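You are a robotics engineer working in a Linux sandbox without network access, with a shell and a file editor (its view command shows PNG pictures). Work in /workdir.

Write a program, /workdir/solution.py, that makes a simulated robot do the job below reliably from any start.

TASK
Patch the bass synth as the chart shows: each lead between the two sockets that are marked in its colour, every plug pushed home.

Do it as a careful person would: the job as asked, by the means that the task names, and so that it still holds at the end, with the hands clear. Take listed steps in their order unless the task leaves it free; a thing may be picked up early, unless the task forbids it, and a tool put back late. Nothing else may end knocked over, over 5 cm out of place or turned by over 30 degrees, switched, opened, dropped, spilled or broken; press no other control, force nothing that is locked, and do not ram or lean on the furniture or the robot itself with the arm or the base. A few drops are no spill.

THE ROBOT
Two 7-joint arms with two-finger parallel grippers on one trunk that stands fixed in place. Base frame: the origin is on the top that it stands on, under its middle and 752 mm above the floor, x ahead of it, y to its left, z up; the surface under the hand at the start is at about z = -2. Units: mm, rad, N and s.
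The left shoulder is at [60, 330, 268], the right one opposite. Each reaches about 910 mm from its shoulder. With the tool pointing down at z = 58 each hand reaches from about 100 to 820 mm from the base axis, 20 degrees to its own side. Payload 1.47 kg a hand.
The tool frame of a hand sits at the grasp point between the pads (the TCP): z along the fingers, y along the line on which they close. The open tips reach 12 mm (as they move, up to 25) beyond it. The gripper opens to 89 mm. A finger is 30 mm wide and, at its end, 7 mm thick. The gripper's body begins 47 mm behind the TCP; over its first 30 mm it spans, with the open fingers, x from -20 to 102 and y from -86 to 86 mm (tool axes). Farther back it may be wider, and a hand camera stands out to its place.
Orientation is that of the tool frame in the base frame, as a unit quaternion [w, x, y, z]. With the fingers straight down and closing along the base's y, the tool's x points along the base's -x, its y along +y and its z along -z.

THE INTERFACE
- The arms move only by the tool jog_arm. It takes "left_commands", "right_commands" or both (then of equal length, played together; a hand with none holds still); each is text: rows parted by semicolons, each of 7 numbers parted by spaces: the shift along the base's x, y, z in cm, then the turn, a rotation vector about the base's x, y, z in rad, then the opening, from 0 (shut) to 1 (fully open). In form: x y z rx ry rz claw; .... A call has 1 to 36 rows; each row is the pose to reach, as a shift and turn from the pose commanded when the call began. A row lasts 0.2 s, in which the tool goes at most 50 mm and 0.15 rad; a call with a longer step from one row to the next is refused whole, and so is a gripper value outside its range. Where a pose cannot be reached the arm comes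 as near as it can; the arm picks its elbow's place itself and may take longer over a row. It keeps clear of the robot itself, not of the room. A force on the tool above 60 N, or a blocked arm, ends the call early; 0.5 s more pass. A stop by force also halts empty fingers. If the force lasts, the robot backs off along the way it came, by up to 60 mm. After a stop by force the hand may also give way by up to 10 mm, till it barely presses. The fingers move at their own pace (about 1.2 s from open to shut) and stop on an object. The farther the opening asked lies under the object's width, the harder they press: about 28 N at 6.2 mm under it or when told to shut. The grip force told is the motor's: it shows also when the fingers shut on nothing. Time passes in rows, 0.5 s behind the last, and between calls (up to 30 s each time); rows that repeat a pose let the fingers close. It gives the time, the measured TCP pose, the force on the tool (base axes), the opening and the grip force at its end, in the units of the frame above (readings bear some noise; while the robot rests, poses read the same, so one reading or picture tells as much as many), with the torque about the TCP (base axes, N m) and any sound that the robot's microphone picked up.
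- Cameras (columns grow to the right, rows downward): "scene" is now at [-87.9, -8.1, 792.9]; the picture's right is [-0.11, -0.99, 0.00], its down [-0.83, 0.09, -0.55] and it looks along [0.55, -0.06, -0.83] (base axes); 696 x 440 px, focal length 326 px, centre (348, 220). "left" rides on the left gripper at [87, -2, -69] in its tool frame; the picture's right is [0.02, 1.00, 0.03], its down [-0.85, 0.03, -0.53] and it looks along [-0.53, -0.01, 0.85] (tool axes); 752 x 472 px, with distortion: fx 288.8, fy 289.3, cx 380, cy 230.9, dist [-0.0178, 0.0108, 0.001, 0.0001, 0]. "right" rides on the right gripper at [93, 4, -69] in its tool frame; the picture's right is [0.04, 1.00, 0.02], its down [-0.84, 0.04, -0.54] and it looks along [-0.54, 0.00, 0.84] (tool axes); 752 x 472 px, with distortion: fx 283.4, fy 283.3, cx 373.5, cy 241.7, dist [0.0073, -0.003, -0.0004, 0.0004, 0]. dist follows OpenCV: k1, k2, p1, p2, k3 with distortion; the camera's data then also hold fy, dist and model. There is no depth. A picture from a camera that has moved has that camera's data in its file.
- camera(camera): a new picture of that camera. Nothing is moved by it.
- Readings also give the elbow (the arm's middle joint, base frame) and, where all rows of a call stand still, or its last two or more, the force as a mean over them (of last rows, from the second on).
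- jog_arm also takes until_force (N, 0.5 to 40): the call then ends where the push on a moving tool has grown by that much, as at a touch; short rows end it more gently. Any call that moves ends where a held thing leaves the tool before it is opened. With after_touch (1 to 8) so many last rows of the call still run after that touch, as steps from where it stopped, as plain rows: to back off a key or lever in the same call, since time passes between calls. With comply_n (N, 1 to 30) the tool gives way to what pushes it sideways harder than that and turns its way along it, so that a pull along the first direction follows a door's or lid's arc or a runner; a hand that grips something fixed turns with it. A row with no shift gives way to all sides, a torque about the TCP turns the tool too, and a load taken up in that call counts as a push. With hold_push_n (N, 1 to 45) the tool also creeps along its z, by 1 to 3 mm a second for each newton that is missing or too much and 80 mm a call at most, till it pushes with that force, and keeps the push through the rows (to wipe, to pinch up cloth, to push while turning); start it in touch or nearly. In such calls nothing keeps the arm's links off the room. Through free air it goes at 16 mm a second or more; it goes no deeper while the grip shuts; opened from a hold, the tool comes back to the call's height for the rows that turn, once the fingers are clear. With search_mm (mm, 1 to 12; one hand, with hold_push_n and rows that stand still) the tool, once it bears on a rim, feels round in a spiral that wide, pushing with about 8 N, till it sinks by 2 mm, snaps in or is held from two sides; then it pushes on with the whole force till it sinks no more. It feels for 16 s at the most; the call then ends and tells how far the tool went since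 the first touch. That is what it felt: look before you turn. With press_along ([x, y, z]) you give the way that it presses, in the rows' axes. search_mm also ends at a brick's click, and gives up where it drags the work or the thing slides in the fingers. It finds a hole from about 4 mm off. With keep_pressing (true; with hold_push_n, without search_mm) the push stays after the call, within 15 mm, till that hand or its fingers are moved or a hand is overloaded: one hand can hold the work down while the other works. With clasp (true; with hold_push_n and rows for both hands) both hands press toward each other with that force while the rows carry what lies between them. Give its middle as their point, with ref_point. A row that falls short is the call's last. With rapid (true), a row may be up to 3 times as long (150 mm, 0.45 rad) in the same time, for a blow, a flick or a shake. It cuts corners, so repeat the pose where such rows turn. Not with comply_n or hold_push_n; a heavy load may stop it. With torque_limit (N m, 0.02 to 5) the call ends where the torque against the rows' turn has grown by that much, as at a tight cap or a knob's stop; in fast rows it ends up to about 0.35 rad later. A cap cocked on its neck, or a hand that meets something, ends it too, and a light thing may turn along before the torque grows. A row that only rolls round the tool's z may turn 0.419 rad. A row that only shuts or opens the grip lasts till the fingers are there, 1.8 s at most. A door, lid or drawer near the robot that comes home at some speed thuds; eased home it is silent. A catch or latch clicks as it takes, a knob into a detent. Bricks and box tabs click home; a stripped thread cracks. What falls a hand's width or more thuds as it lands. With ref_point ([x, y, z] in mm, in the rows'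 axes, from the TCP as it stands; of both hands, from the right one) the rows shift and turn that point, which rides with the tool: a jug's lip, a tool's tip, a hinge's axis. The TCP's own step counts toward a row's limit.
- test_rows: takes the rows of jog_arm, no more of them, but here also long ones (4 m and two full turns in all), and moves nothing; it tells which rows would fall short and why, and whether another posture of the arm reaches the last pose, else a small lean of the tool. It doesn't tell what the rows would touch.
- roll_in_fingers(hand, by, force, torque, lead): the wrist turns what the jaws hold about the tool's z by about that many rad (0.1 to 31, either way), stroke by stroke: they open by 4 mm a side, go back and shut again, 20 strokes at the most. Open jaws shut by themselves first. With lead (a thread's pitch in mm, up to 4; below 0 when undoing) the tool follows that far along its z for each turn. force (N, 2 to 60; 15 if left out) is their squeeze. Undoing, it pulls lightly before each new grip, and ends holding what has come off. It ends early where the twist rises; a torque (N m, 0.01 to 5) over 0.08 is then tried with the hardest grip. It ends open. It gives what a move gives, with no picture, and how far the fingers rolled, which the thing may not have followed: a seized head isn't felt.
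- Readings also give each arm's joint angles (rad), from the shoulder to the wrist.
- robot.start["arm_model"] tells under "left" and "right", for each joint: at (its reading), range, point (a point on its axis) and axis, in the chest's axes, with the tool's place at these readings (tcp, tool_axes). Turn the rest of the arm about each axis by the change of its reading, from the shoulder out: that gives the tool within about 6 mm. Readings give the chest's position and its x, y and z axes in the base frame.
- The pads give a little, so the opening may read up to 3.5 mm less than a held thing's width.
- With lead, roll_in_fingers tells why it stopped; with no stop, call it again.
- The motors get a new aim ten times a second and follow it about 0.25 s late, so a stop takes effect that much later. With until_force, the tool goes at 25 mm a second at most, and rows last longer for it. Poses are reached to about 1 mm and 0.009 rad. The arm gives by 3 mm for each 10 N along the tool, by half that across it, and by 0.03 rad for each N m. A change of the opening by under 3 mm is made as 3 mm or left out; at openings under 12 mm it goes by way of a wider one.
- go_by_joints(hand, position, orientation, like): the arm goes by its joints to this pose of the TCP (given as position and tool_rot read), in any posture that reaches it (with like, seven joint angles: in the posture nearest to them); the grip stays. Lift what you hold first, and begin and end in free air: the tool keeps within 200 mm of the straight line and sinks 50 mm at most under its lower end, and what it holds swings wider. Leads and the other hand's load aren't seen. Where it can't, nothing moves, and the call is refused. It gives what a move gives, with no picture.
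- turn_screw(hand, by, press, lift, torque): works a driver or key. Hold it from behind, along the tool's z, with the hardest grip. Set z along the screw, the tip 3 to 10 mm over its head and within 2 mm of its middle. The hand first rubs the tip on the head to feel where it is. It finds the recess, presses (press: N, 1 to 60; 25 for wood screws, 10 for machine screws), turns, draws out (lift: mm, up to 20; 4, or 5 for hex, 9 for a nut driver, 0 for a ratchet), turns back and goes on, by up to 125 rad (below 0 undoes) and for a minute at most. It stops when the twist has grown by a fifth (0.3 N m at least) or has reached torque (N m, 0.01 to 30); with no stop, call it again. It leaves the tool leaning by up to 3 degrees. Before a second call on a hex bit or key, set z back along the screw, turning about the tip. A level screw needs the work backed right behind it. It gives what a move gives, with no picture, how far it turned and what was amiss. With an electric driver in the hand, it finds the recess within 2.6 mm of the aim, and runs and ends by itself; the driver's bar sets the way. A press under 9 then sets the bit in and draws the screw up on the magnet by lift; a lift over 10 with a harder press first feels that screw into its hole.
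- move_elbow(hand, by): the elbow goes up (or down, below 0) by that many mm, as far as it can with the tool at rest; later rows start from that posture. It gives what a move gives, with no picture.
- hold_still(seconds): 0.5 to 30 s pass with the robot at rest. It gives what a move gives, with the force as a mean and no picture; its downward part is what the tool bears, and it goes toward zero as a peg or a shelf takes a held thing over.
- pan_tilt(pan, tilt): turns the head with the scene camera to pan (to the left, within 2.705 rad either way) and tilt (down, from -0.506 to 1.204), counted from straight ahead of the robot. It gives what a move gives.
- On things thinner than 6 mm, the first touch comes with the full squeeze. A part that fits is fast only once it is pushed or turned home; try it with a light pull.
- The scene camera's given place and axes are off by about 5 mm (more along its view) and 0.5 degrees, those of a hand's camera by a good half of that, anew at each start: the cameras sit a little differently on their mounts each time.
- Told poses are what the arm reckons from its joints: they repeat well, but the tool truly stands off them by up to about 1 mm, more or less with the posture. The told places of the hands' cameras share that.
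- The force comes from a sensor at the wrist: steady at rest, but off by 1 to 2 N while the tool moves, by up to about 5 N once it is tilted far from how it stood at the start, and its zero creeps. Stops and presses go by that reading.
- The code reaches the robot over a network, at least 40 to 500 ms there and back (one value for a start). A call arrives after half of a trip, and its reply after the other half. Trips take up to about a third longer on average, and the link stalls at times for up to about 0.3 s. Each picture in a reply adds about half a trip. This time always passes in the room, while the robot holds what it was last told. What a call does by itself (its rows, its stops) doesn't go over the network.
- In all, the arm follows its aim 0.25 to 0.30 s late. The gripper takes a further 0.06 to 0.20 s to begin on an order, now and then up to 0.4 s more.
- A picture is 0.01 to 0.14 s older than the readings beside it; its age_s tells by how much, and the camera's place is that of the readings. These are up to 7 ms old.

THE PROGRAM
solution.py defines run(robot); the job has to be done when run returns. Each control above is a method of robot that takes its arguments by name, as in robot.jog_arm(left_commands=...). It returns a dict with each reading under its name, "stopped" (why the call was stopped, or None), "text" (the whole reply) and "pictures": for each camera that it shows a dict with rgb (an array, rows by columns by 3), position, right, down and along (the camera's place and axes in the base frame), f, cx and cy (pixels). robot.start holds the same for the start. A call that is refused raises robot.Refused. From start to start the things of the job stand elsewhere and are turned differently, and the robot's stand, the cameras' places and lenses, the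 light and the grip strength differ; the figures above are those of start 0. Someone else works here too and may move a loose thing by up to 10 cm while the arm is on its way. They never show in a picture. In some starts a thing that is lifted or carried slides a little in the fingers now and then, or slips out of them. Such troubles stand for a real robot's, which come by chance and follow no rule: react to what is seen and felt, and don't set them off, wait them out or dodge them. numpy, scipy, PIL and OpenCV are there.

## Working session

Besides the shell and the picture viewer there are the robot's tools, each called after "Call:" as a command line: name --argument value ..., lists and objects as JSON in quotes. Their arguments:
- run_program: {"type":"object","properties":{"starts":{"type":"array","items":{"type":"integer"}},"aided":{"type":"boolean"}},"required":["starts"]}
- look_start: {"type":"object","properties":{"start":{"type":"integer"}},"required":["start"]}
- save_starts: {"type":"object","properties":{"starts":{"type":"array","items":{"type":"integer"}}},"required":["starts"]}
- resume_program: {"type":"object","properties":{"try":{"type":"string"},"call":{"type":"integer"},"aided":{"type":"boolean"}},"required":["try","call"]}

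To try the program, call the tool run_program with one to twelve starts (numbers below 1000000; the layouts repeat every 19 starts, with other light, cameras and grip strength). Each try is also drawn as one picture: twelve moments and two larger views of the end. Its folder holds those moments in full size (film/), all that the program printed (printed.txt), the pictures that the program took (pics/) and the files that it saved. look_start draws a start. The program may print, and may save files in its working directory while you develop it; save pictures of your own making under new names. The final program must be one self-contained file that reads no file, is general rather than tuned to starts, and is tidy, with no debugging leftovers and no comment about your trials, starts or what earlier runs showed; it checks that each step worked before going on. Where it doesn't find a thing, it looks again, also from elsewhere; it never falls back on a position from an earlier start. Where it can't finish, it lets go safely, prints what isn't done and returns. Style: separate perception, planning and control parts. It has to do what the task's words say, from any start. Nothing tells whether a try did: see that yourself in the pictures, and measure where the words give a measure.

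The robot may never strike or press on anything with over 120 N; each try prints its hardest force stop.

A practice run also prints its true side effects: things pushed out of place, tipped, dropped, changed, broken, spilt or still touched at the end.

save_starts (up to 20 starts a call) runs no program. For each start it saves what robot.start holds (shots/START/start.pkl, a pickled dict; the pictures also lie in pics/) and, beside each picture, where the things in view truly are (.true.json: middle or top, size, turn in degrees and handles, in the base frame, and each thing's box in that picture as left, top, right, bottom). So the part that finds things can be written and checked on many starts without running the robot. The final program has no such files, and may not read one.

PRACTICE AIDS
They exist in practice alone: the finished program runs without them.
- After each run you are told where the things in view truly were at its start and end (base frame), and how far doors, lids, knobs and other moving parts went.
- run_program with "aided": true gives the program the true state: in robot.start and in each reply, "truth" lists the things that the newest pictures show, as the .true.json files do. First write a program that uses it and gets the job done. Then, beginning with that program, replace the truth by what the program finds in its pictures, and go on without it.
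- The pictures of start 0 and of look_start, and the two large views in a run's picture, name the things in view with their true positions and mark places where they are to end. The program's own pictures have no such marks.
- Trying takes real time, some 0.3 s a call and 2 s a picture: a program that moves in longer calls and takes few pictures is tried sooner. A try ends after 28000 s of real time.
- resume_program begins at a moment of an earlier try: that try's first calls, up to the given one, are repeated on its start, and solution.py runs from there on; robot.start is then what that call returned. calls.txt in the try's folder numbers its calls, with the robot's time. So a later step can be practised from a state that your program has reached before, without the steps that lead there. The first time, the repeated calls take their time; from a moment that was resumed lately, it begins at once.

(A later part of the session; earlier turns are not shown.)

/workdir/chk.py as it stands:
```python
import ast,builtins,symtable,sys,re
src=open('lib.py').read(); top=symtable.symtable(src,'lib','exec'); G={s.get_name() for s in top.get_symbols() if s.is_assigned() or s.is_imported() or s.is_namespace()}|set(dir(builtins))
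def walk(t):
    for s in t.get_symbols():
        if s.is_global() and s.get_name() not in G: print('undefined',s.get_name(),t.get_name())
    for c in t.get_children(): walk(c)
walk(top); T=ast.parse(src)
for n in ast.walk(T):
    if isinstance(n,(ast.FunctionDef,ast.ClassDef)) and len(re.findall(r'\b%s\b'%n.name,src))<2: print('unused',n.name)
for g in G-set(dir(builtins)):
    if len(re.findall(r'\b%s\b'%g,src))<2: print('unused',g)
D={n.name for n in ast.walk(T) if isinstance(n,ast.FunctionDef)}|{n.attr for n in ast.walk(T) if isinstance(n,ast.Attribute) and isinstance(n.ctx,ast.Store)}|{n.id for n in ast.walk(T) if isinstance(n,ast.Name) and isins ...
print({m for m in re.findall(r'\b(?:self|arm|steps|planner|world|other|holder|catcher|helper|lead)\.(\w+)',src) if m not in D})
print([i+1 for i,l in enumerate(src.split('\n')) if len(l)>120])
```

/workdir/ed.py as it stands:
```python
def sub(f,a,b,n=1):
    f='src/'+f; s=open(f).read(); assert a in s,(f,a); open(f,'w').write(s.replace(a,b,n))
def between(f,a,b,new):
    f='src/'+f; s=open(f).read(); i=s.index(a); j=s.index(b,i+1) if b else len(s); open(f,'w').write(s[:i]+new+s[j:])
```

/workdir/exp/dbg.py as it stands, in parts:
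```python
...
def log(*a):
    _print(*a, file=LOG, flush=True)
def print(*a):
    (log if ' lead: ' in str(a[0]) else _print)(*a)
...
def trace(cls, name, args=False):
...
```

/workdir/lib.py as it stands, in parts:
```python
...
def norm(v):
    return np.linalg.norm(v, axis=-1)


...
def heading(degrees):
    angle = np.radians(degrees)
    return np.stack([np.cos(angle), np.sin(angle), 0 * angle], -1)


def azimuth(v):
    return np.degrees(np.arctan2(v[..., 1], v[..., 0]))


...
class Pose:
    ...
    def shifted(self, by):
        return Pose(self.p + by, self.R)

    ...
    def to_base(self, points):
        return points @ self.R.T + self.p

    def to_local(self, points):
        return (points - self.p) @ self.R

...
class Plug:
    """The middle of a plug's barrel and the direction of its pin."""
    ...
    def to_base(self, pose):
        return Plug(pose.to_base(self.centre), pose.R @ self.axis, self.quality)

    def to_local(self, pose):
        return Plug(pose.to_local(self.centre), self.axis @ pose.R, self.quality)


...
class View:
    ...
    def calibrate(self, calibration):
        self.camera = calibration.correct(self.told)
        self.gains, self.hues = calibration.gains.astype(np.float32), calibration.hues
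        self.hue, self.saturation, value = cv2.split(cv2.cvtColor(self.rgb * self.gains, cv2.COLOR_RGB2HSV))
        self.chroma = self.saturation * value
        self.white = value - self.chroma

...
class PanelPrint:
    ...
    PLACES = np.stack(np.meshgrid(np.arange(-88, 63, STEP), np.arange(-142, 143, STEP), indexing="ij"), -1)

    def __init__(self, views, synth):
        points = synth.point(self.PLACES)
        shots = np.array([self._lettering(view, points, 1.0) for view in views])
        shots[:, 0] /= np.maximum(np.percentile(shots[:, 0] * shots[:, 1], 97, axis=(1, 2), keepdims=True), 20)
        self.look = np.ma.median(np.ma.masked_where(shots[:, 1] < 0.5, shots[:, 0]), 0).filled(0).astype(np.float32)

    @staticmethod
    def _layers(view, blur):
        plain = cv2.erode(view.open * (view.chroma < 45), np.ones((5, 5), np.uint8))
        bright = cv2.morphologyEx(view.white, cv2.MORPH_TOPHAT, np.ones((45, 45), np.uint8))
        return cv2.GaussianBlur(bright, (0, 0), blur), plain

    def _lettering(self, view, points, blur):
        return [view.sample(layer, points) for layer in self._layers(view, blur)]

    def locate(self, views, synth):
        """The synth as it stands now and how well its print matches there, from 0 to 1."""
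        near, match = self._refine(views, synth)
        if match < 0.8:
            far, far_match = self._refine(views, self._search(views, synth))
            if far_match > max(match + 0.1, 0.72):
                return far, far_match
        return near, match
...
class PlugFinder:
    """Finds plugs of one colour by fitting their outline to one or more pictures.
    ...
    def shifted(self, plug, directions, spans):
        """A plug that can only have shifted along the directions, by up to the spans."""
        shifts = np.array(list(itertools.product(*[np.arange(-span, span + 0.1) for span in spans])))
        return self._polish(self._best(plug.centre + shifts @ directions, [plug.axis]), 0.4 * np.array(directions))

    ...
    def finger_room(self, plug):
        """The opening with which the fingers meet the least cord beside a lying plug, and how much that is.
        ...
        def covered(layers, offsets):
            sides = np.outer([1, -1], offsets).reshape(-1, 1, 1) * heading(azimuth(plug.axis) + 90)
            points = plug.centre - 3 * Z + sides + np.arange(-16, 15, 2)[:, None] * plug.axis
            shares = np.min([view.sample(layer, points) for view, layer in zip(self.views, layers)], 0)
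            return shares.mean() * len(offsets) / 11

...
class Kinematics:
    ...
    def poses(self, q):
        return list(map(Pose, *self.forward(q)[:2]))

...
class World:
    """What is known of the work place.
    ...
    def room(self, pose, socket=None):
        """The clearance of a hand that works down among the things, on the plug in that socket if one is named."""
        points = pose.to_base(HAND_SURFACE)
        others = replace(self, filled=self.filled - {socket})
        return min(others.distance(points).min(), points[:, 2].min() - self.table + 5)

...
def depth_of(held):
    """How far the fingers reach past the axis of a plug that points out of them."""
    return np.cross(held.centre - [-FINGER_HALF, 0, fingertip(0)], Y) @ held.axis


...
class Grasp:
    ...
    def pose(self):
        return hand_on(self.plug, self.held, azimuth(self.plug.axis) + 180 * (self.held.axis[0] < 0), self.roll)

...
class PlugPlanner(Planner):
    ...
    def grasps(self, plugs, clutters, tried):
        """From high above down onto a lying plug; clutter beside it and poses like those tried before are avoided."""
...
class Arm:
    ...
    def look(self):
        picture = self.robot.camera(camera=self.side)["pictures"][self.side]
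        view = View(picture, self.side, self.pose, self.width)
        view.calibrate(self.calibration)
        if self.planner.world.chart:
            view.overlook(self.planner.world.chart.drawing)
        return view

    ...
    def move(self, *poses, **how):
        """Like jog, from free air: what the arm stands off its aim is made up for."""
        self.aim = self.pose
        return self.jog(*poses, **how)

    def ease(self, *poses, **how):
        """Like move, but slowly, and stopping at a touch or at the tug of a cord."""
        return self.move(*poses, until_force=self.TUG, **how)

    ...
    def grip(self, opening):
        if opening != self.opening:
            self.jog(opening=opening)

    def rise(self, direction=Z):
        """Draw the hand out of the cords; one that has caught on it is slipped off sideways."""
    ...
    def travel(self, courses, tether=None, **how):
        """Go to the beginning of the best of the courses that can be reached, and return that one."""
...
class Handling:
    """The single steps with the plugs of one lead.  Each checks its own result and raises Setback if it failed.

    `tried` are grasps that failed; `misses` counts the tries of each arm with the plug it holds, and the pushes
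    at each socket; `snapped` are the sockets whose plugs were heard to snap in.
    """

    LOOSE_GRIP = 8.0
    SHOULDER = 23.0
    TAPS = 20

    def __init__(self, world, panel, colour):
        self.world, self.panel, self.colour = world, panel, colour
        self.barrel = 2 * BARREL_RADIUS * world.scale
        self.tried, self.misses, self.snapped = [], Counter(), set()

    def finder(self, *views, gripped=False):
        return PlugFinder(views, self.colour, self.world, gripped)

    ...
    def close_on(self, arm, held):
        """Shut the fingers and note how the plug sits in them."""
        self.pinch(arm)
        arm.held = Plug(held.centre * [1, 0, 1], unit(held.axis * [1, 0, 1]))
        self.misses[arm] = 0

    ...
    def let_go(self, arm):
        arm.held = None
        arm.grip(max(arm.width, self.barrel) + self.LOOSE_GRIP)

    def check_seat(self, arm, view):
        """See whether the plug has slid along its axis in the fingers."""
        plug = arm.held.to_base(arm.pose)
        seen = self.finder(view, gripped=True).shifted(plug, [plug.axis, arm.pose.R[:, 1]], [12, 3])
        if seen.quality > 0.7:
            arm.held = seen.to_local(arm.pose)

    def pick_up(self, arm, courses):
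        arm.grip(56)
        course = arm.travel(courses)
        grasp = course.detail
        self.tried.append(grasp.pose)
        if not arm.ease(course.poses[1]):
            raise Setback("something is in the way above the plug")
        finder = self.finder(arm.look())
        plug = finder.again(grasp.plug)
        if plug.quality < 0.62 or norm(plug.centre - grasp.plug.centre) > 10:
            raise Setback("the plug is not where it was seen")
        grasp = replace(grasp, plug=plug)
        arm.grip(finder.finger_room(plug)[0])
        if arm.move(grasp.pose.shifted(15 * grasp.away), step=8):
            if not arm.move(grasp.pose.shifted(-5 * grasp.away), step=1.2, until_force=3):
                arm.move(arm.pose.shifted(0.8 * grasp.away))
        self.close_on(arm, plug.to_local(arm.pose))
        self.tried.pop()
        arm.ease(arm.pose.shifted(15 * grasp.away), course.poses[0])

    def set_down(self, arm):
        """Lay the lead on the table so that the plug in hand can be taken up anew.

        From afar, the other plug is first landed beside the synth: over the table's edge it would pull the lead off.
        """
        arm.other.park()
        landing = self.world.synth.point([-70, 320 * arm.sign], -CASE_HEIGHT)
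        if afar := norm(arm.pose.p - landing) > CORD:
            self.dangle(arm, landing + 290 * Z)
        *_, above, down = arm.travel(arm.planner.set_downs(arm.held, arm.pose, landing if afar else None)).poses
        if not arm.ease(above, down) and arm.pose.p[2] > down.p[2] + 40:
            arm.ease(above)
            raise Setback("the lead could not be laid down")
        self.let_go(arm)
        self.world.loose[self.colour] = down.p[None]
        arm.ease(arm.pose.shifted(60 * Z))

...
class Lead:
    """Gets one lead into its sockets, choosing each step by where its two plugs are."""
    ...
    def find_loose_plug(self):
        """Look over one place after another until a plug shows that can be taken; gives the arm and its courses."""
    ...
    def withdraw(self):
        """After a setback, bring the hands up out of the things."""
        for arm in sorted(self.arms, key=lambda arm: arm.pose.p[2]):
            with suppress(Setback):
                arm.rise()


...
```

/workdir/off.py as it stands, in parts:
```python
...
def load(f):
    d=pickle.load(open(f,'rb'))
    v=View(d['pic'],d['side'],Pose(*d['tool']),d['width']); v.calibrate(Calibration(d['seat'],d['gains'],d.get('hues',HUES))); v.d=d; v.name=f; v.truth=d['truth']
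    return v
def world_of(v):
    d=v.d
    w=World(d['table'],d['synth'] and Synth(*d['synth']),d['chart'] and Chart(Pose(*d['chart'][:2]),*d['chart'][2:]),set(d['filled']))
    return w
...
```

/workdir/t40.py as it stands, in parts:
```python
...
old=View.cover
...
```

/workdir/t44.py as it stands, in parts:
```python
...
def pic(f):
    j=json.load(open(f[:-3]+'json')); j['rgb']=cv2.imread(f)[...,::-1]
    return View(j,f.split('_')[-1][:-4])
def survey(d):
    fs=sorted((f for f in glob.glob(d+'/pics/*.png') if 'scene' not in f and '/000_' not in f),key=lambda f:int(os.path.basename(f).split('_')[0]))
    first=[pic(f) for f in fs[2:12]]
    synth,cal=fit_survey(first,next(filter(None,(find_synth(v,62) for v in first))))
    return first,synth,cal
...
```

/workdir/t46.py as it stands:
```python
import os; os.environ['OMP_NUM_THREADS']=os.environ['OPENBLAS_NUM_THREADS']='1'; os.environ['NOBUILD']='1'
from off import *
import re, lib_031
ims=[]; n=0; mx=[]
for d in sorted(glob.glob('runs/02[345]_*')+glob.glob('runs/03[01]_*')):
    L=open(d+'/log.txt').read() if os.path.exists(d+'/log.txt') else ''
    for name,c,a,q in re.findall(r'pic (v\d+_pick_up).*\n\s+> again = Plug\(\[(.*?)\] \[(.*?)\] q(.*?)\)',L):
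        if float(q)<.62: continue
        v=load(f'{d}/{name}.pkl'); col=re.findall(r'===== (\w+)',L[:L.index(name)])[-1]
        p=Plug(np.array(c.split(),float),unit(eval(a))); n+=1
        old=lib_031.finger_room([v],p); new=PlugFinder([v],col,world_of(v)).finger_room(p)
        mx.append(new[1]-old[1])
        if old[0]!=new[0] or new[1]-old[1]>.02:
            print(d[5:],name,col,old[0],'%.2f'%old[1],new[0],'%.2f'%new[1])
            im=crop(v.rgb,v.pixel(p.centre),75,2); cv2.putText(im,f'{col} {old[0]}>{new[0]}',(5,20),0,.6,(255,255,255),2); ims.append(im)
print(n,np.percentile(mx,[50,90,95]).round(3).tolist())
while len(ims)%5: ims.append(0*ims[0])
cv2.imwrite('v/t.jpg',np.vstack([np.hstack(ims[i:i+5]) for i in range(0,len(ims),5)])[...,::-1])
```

```bash
cd /workdir && cp -r src src_old9 && cat > e.py <<'EOF'
from ed import *
sub('13_plugs.py','np.arange(-16, 15, 2)','np.arange(-20, 7, 2)')
between('50_hand.py','''        arm.grip(finder.finger_room(plug)[0])''','''        self.tried.pop()''','''        opening, clutter = finder.finger_room(plug)
        on_cord = grasp.pose.shifted(-self.RUN_UP * plug.axis)
        if clutter > 0.1 and len(self.tried) % 2 == 0 and self.world.room(on_cord.shifted(3 * Z)) > 1:
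            self.come_down(arm, on_cord, grasp.away, 9)
            arm.grip(self.barrel + 5)
            arm.ease(arm.pose.shifted(self.RUN_UP * plug.axis), step=3)
            plug = self.finder(arm.look()).shifted(plug, [plug.axis, arm.pose.R[:, 1]], [12, 3])
        else:
            self.come_down(arm, grasp.pose, grasp.away, opening)
        self.close_on(arm, plug.to_local(arm.pose))
''')
sub('50_hand.py','''    def pick_up(self, arm, courses):
''','''    def pick_up(self, arm, courses):
        """Take a lying plug; if it is hemmed in, every other try runs the fingers up along its cord to part the way."""
''')
sub('50_hand.py','''    def set_down(self, arm):''','''    @staticmethod
    def come_down(arm, pose, away, opening):
        """Lower the fingers to the pose, until they just clear what is under them."""
        arm.grip(opening)
        if arm.move(pose.shifted(30 * away), pose.shifted(15 * away), step=8):
            if not arm.move(pose.shifted(-5 * away), step=1.2, until_force=3):
                arm.move(arm.pose.shifted(0.8 * away))

    def set_down(self, arm):''')
sub('50_hand.py','''    SHOULDER = 23.0
''','''    SHOULDER = 23.0
    RUN_UP = 32.0
''')
EOF
python3 e.py && sh build.sh && python3 chk.py; awk 'length>120' lib.py
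cat > t53.py <<'EOF'
import os; os.environ['OMP_NUM_THREADS']=os.environ['OPENBLAS_NUM_THREADS']='1'; os.environ['NOBUILD']='1'
from t44 import *
import lib_034 as old
d='runs/034_start4035'; _,synth,cal=survey(d); w=World(synth.origin[2]-62*synth.scale,synth)
def V(k):
    v=pic(glob.glob(f'{d}/pics/{k}_*.png')[0]); v.calibrate(cal[v.side]); return v
F=PlugFinder([V(290),V(292)],'green',w)
for p in F.lying(): print(p.centre,'%.2f'%p.quality,old.PlugFinder.finger_room(F,p),F.finger_room(p))
d='runs/018_start387'; vs=[load(f) for f in sorted(glob.glob(d+'/v028*find_loose_plug.pkl'))]; F=PlugFinder(vs,'green',world_of(vs[0]))
for p in F.lying(): print(p.centre,'%.2f'%p.quality,old.PlugFinder.finger_room(F,p),F.finger_room(p))
EOF
python3 t53.py; sed -i 's/import re, lib_031/import re, lib_034/; s/old=lib_031.finger_room(\[v\],p); new=PlugFinder(\[v\],col,world_of(v)).finger_room(p)/F=PlugFinder([v],col,world_of(v)); old=lib_034.PlugFinder.finger_room(F,p); new=F.finger_room(p)/; s/if old\[0\]!=new\[0\] or new\[1\]-old\[1\]>.02/if old[0]!=new[0]/' t46.py; python3 t46.py
cat > exp/e14.py <<'EOF'

def inspect(*a): pass
def trial(self):
    st,w=self.steps,self.world; log('=====',self.colour); out=[]
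    try:
        found=[]; _l=PlugFinder.lying
        def lying(s): found[:]=_l(s); return list(found)
        PlugFinder.lying=lying; arm,_=self.find_loose_plug(); PlugFinder.lying=_l
        a,b=found[:2]; mid=Plug((a.centre+b.centre)/2,heading(azimuth(a.axis+b.axis)),.9)
        mid.centre=mid.centre+mid.axis*(len(w.home)//2%3-1)*5
        arm.grip(min(norm(a.centre-b.centre)+20,89)); c=arm.travel(arm.planner.grasps([mid],[0],[])); arm.ease(c.poses[1],c.poses[2].shifted(1.5*Z))
        arm.grip(27); arm.grip(36); arm.ease(c.poses[0])
    except Exception as e: out.append('prep:'+str(e)[:20])
    for k in range(6):
        try:
            arm,c=self.find_loose_plug(); st.pick_up(arm,c); st.check_seat(arm,arm.look()); out.append('ok d%.1f'%depth_of(arm.held))
            arm.ease(arm.pose.shifted((w.table+9-arm.held.to_base(arm.pose).centre[2])*Z)); st.let_go(arm); arm.rise(); break
        except Setback as e: out.append('x'); self.withdraw()
    print(self.colour,*out); w.home.update(self.sockets)
Lead.patch=trial
trace(PlugFinder,'finger_room')
EOF
sh mk.sh exp/e14.py
```

```text
set()
[]
[ 416.3 -473.5    6.6] 0.94 (22, np.float32(0.14709389)) (22, np.float32(0.07677397))
[ 401.4 -450.7    6.6] 0.94 (22, np.float32(0.1539562)) (22, np.float32(0.19830167))
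[ 402.3 -450.7    6.9] 0.93 (22, np.float32(0.15546861)) (22, np.float32(0.19610725))
[ 415.6 -473.7    6.9] 0.93 (22, np.float32(0.15034227)) (22, np.float32(0.085272804))
[185.6  97.4   6.9] 0.71 (28, np.float32(0.0)) (28, np.float32(0.0))
025_start1 v0417_pick_up green 22 0.15 44 0.24
025_start12 v0237_pick_up purple 44 0.23 22 0.16
025_start4 v0591_pick_up orange 22 0.42 28 0.44
030_start3011 v0292_pick_up purple 22 0.28 44 0.31
030_start3011 v1013_pick_up blue 22 0.27 44 0.32
030_start3012 v0076_pick_up yellow 28 0.00 22 0.16
031_start3010 v1201_pick_up orange 44 0.33 22 0.35
031_start3011 v0352_pick_up purple 22 0.35 28 0.45
031_start3011 v0371_pick_up purple 22 0.30 44 0.31
031_start3013 v0446_pick_up green 44 0.07 36 0.06
336 [0.0, 0.017, 0.052]
```

Call:
run_program --starts '[1,8,11,12,14]'

```text
start 1: the program crashed; ended at 0 s after 0 calls; force stops 0; side effects: none; picture: runs/035_start1/film.png
truly, at the start (base frame, mm): red patch lead middle [496.0, -439.0, -6.0]; red jack plug middle [377.0, -389.0, -2.0], turned -124.0 degrees; red jack plug middle [400.0, -355.0, -2.0], turned -126.0 degrees; yellow patch lead middle [512.0, -193.0, -6.0]; yellow jack plug middle [386.0, -225.0, -2.0], turned -88.0 degrees; yellow jack plug middle [384.0, -183.0, -2.0], turned -90.0 degrees; green patch lead middle [523.0, -294.0, -6.0]; green jack plug middle [395.0, -302.0, -2.0], turned -98.0 degrees; green jack plug middle [400.0, -261.0, -2.0], turned -100.0 degrees; blue patch lead middle [355.0, 409.0, -6.0]; blue jack plug middle [385.0, 284.0, -2.0], turned 2.0 degrees; blue jack plug middle [344.0, 282.0, -2.0], turned 0.0 degrees; orange patch lead middle [436.0, 420.0, -6.0]; orange jack plug middle [461.0, 293.0, -2.0],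 turned 0.0 degrees; orange jack plug middle [420.0, 293.0, -2.0], turned -2.0 degrees; purple patch lead middle [559.0, 393.0, -6.0]
truly, at the end (base frame, mm): red patch lead middle [496.0, -439.0, -6.0]; red jack plug middle [377.0, -389.0, -2.0], turned -124.0 degrees; red jack plug middle [400.0, -355.0, -2.0], turned -126.0 degrees; yellow patch lead middle [512.0, -193.0, -6.0]; yellow jack plug middle [386.0, -225.0, -2.0], turned -88.0 degrees; yellow jack plug middle [384.0, -183.0, -2.0], turned -90.0 degrees; green patch lead middle [523.0, -294.0, -6.0]; green jack plug middle [395.0, -302.0, -2.0], turned -98.0 degrees; green jack plug middle [400.0, -261.0, -2.0], turned -100.0 degrees; blue patch lead middle [355.0, 409.0, -6.0]; blue jack plug middle [385.0, 284.0, -2.0], turned 2.0 degrees; blue jack plug middle [344.0, 282.0, -2.0], turned 0.0 degrees; orange patch lead middle [436.0, 420.0, -6.0]; orange jack plug middle [461.0, 293.0, -2.0], turned 0.0 degrees; orange jack plug middle [420.0, 293.0, -2.0], turned -2.0 degrees; purple patch lead middle [559.0, 393.0, -6.0]
Traceback (most recent call last):
  File "solution.py", line 2157, in <module>
    trace(PlugFinder,'finger_room')
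    ^^^^^
NameError: name 'trace' is not defined. Did you forget to import 'trace'?

start 8: the program crashed; ended at 0 s after 0 calls; force stops 0; side effects: none; picture: runs/035_start8/film.png
truly, at the start (base frame, mm): red patch lead middle [549.0, -287.0, 3.0]; red jack plug middle [420.0, -290.0, 6.0], turned -101.0 degrees; red jack plug middle [428.0, -249.0, 6.0], turned -102.0 degrees; yellow patch lead middle [575.0, -89.0, 3.0]; yellow jack plug middle [447.0, -98.0, 6.0], turned -98.0 degrees; yellow jack plug middle [453.0, -58.0, 6.0], turned -99.0 degrees; green patch lead middle [543.0, -166.0, 3.0]; green jack plug middle [416.0, -186.0, 6.0], turned -93.0 degrees; green jack plug middle [419.0, -144.0, 6.0], turned -95.0 degrees; blue patch lead middle [368.0, 547.0, 2.0]; blue jack plug middle [373.0, 419.0, 6.0], turned -9.0 degrees; blue jack plug middle [332.0, 425.0, 6.0], turned -11.0 degrees; orange patch lead middle [417.0, 537.0, 5.0]; orange jack plug middle [452.0, 414.0, 6.0], turned 4.0 degrees; orange jack plug middle [412.0, 411.0, 6.0], turned 4.0 degrees; purple patch lead middle [622.0, 493.0, 3.0]
truly, at the end (base frame, mm): red patch lead middle [549.0, -287.0, 3.0]; red jack plug middle [420.0, -290.0, 6.0], turned -101.0 degrees; red jack plug middle [428.0, -249.0, 6.0], turned -102.0 degrees; yellow patch lead middle [575.0, -89.0, 3.0]; yellow jack plug middle [447.0, -98.0, 6.0], turned -98.0 degrees; yellow jack plug middle [453.0, -58.0, 6.0], turned -99.0 degrees; green patch lead middle [543.0, -166.0, 3.0]; green jack plug middle [416.0, -186.0, 6.0], turned -93.0 degrees; green jack plug middle [419.0, -144.0, 6.0], turned -95.0 degrees; blue patch lead middle [368.0, 547.0, 2.0]; blue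 jack plug middle [373.0, 419.0, 6.0], turned -9.0 degrees; blue jack plug middle [332.0, 425.0, 6.0], turned -11.0 degrees; orange patch lead middle [417.0, 537.0, 5.0]; orange jack plug middle [452.0, 414.0, 6.0], turned 4.0 degrees; orange jack plug middle [412.0, 411.0, 6.0], turned 4.0 degrees; purple patch lead middle [622.0, 493.0, 3.0]
Traceback (most recent call last):
  File "solution.py", line 2157, in <module>
    trace(PlugFinder,'finger_room')
    ^^^^^
NameError: name 'trace' is not defined. Did you forget to import 'trace'?

start 11: the program crashed; ended at 0 s after 0 calls; force stops 0; side effects: none; picture: runs/035_start11/film.png
truly, at the start (base frame, mm): red patch lead middle [543.0, -577.0, -5.0]; red jack plug middle [416.0, -574.0, -1.0], turned -103.0 degrees; red jack plug middle [425.0, -534.0, -1.0], turned -105.0 degrees; yellow patch lead middle [513.0, -379.0, -5.0]; yellow jack plug middle [387.0, -393.0, -1.0], turned -96.0 degrees; yellow jack plug middle [391.0, -352.0, -1.0], turned -97.0 degrees; green patch lead middle [487.0, -447.0, -4.0]; green jack plug middle [361.0, -467.0, -1.0], turned -93.0 degrees; green jack plug middle [363.0, -425.0, -1.0], turned -94.0 degrees; blue patch lead middle [362.0, 190.0, -5.0]; blue jack plug middle [384.0, 64.0, -1.0], turned -2.0 degrees; blue jack plug middle [342.0, 66.0, -1.0], turned -4.0 degrees; orange patch lead middle [445.0, 240.0, -4.0]; orange jack plug middle [460.0, 114.0, -1.0], turned -3.0 degrees; orange jack plug middle [418.0, 116.0, -1.0], turned -6.0 degrees; purple patch lead middle [509.0, 214.0, -4.0]
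truly, at the end (base frame, mm): red patch lead middle [543.0, -577.0, -5.0]; red jack plug middle [416.0, -574.0, -1.0], turned -103.0 degrees; red jack plug middle [425.0, -534.0, -1.0], turned -105.0 degrees; yellow patch lead middle [513.0, -379.0, -5.0]; yellow jack plug middle [387.0, -393.0, -1.0], turned -96.0 degrees; yellow jack plug middle [391.0, -352.0, -1.0], turned -97.0 degrees; green patch lead middle [487.0, -447.0, -4.0]; green jack plug middle [361.0, -467.0, -1.0], turned -93.0 degrees; green jack plug middle [363.0, -425.0, -1.0], turned -94.0 degrees; blue patch lead middle [362.0, 190.0, -5.0]; blue jack plug middle [384.0, 64.0, -1.0], turned -2.0 degrees; blue jack plug middle [342.0, 66.0, -1.0], turned -4.0 degrees; orange patch lead middle [445.0, 240.0, -4.0]; orange jack plug middle [460.0, 114.0, -1.0], turned -3.0 degrees; orange jack plug middle [418.0, 116.0, -1.0], turned -6.0 degrees; purple patch lead middle [509.0, 214.0, -4.0]
Traceback (most recent call last):
  File "solution.py", line 2157, in <module>
    trace(PlugFinder,'finger_room')
    ^^^^^
NameError: name 'trace' is not defined. Did you forget to import 'trace'?

start 12: the program crashed; ended at 0 s after 0 calls; force stops 0; side effects: none; picture: runs/035_start12/film.png
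truly, at the start (base frame, mm): red patch lead middle [442.0, -427.0, -5.0]; red jack plug middle [317.0, -386.0, -1.0], turned -119.0 degrees; red jack plug middle [336.0, -350.0, -1.0], turned -121.0 degrees; yellow patch lead middle [545.0, -226.0, -5.0]; yellow jack plug middle [414.0, -236.0, -1.0], turned -96.0 degrees; yellow jack plug middle [418.0, -195.0, -1.0], turned -98.0 degrees; green patch lead middle [505.0, -289.0, -4.0]; green jack plug middle [375.0, -308.0, -1.0], turned -93.0 degrees; green jack plug middle [377.0, -267.0, -1.0], turned -94.0 degrees; blue patch lead middle [359.0, 388.0, -5.0]; blue jack plug middle [395.0, 261.0, -1.0], turned 5.0 degrees; blue jack plug middle [354.0, 258.0, -1.0], turned 4.0 degrees; orange patch lead middle [457.0, 412.0, -5.0]; orange jack plug middle [475.0, 281.0, -1.0], turned -3.0 degrees; orange jack plug middle [434.0, 283.0, -1.0], turned -4.0 degrees; purple patch lead middle [634.0, 411.0, -5.0]
truly, at the end (base frame, mm): red patch lead middle [442.0, -427.0, -5.0]; red jack plug middle [317.0, -386.0, -1.0], turned -119.0 degrees; red jack plug middle [336.0, -350.0, -1.0], turned -121.0 degrees; yellow patch lead middle [545.0, -226.0, -5.0]; yellow jack plug middle [414.0, -236.0, -1.0], turned -96.0 degrees; yellow jack plug middle [418.0, -195.0, -1.0], turned -98.0 degrees; green patch lead middle [505.0, -289.0, -4.0]; green jack plug middle [375.0, -308.0, -1.0], turned -93.0 degrees; green jack plug middle [377.0, -267.0, -1.0], turned -94.0 degrees; blue patch lead middle [359.0, 388.0, -5.0]; blue jack plug middle [395.0, 261.0, -1.0], turned 5.0 degrees; blue jack plug middle [354.0, 258.0, -1.0], turned 4.0 degrees; orange patch lead middle [457.0, 412.0, -5.0]; orange jack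 plug middle [475.0, 281.0, -1.0], turned -3.0 degrees; orange jack plug middle [434.0, 283.0, -1.0], turned -4.0 degrees; purple patch lead middle [634.0, 411.0, -5.0]
Traceback (most recent call last):
  File "solution.py", line 2157, in <module>
    trace(PlugFinder,'finger_room')
    ^^^^^
NameError: name 'trace' is not defined. Did you forget to import 'trace'?

start 14: the program crashed; ended at 0 s after 0 calls; force stops 0; side effects: none; picture: runs/035_start14/film.png
truly, at the start (base frame, mm): red patch lead middle [455.0, -397.0, 2.0]; red jack plug middle [329.0, -369.0, 6.0], turned -114.0 degrees; red jack plug middle [346.0, -331.0, 6.0], turned -116.0 degrees; yellow patch lead middle [577.0, -183.0, 4.0]; yellow jack plug middle [451.0, -208.0, 6.0], turned -91.0 degrees; yellow jack plug middle [452.0, -167.0, 6.0], turned -92.0 degrees; green patch lead middle [487.0, -165.0, 2.0]; green jack plug middle [363.0, -198.0, 6.0], turned -87.0 degrees; green jack plug middle [361.0, -156.0, 6.0], turned -88.0 degrees; blue patch lead middle [368.0, 459.0, 2.0]; blue jack plug middle [380.0, 331.0, 6.0], turned -7.0 degrees; blue jack plug middle [339.0, 336.0, 6.0], turned -8.0 degrees; orange patch lead middle [437.0, 436.0, 3.0]; orange jack plug middle [461.0, 310.0, 6.0], turned -1.0 degrees; orange jack plug middle [420.0, 311.0, 6.0], turned -2.0 degrees; purple patch lead middle [570.0, 447.0, 2.0]
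truly, at the end (base frame, mm): red patch lead middle [455.0, -397.0, 2.0]; red jack plug middle [329.0, -369.0, 6.0], turned -114.0 degrees; red jack plug middle [346.0, -331.0, 6.0], turned -116.0 degrees; yellow patch lead middle [577.0, -183.0, 4.0]; yellow jack plug middle [451.0, -208.0, 6.0], turned -91.0 degrees; yellow jack plug middle [452.0, -167.0, 6.0], turned -92.0 degrees; green patch lead middle [487.0, -165.0, 2.0]; green jack plug middle [363.0, -198.0, 6.0], turned -87.0 degrees; green jack plug middle [361.0, -156.0, 6.0], turned -88.0 degrees; blue patch lead middle [368.0, 459.0, 2.0]; blue jack plug middle [380.0, 331.0, 6.0], turned -7.0 degrees; blue jack plug middle [339.0, 336.0, 6.0], turned -8.0 degrees; orange patch lead middle [437.0, 436.0, 3.0]; orange jack plug middle [461.0, 310.0, 6.0], turned -1.0 degrees; orange jack plug middle [420.0, 311.0, 6.0], turned -2.0 degrees; purple patch lead middle [570.0, 447.0, 2.0]
Traceback (most recent call last):
  File "solution.py", line 2157, in <module>
    trace(PlugFinder,'finger_room')
    ^^^^^
NameError: name 'trace' is not defined. Did you forget to import 'trace'?
```

```bash
cd /workdir && cp lib_034.py solution.py && python3 -c "import solution; print('ok')" && cat exp/e14.py && cat mk.sh build.sh && ls src src_old9 && diff -r src src_old9
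```

```text
ok

def inspect(*a): pass
def trial(self):
    st,w=self.steps,self.world; log('=====',self.colour); out=[]
    try:
        found=[]; _l=PlugFinder.lying
        def lying(s): found[:]=_l(s); return list(found)
        PlugFinder.lying=lying; arm,_=self.find_loose_plug(); PlugFinder.lying=_l
        a,b=found[:2]; mid=Plug((a.centre+b.centre)/2,heading(azimuth(a.axis+b.axis)),.9)
        mid.centre=mid.centre+mid.axis*(len(w.home)//2%3-1)*5
        arm.grip(min(norm(a.centre-b.centre)+20,89)); c=arm.travel(arm.planner.grasps([mid],[0],[])); arm.ease(c.poses[1],c.poses[2].shifted(1.5*Z))
        arm.grip(27); arm.grip(36); arm.ease(c.poses[0])
    except Exception as e: out.append('prep:'+str(e)[:20])
    for k in range(6):
        try:
            arm,c=self.find_loose_plug(); st.pick_up(arm,c); st.check_seat(arm,arm.look()); out.append('ok d%.1f'%depth_of(arm.held))
            arm.ease(arm.pose.shifted((w.table+9-arm.held.to_base(arm.pose).centre[2])*Z)); st.let_go(arm); arm.rise(); break
        except Setback as e: out.append('x'); self.withdraw()
    print(self.colour,*out); w.home.update(self.sockets)
Lead.patch=trial
trace(PlugFinder,'finger_room')
sh build.sh; cat lib.py $1 exp/dbg.py > solution.py; python3 -m py_compile solution.py
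cat src/[0-9]*.py > lib.py
src:
00_head.py
10_view.py
11_panel.py
12_chart.py
13_plugs.py
20_kin.py
21_plan.py
30_arm.py
40_survey.py
50_hand.py
60_job.py

src_old9:
00_head.py
10_view.py
11_panel.py
12_chart.py
13_plugs.py
20_kin.py
21_plan.py
30_arm.py
40_survey.py
50_hand.py
60_job.py
diff -r src/13_plugs.py src_old9/13_plugs.py
102c102
<             points = plug.centre - 3 * Z + sides + np.arange(-20, 7, 2)[:, None] * plug.axis
---
>             points = plug.centre - 3 * Z + sides + np.arange(-16, 15, 2)[:, None] * plug.axis
diff -r src/50_hand.py src_old9/50_hand.py
12d11
<     RUN_UP = 32.0
68d66
<         """Take a lying plug; if it is hemmed in, every other try runs the fingers up along its cord to part the way."""
80,88c78,81
<         opening, clutter = finder.finger_room(plug)
<         on_cord = grasp.pose.shifted(-self.RUN_UP * plug.axis)
<         if clutter > 0.1 and len(self.tried) % 2 == 0 and self.world.room(on_cord.shifted(3 * Z)) > 1:
<             self.come_down(arm, on_cord, grasp.away, 9)
<             arm.grip(self.barrel + 5)
<             arm.ease(arm.pose.shifted(self.RUN_UP * plug.axis), step=3)
<             plug = self.finder(arm.look()).shifted(plug, [plug.axis, arm.pose.R[:, 1]], [12, 3])
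<         else:
<             self.come_down(arm, grasp.pose, grasp.away, opening)
---
>         arm.grip(finder.finger_room(plug)[0])
>         if arm.move(grasp.pose.shifted(15 * grasp.away), step=8):
>             if not arm.move(grasp.pose.shifted(-5 * grasp.away), step=1.2, until_force=3):
>                 arm.move(arm.pose.shifted(0.8 * grasp.away))
92,99d84
< 
<     @staticmethod
<     def come_down(arm, pose, away, opening):
<         """Lower the fingers to the pose, until they just clear what is under them."""
<         arm.grip(opening)
<         if arm.move(pose.shifted(30 * away), pose.shifted(15 * away), step=8):
<             if not arm.move(pose.shifted(-5 * away), step=1.2, until_force=3):
<                 arm.move(arm.pose.shifted(0.8 * away))
```

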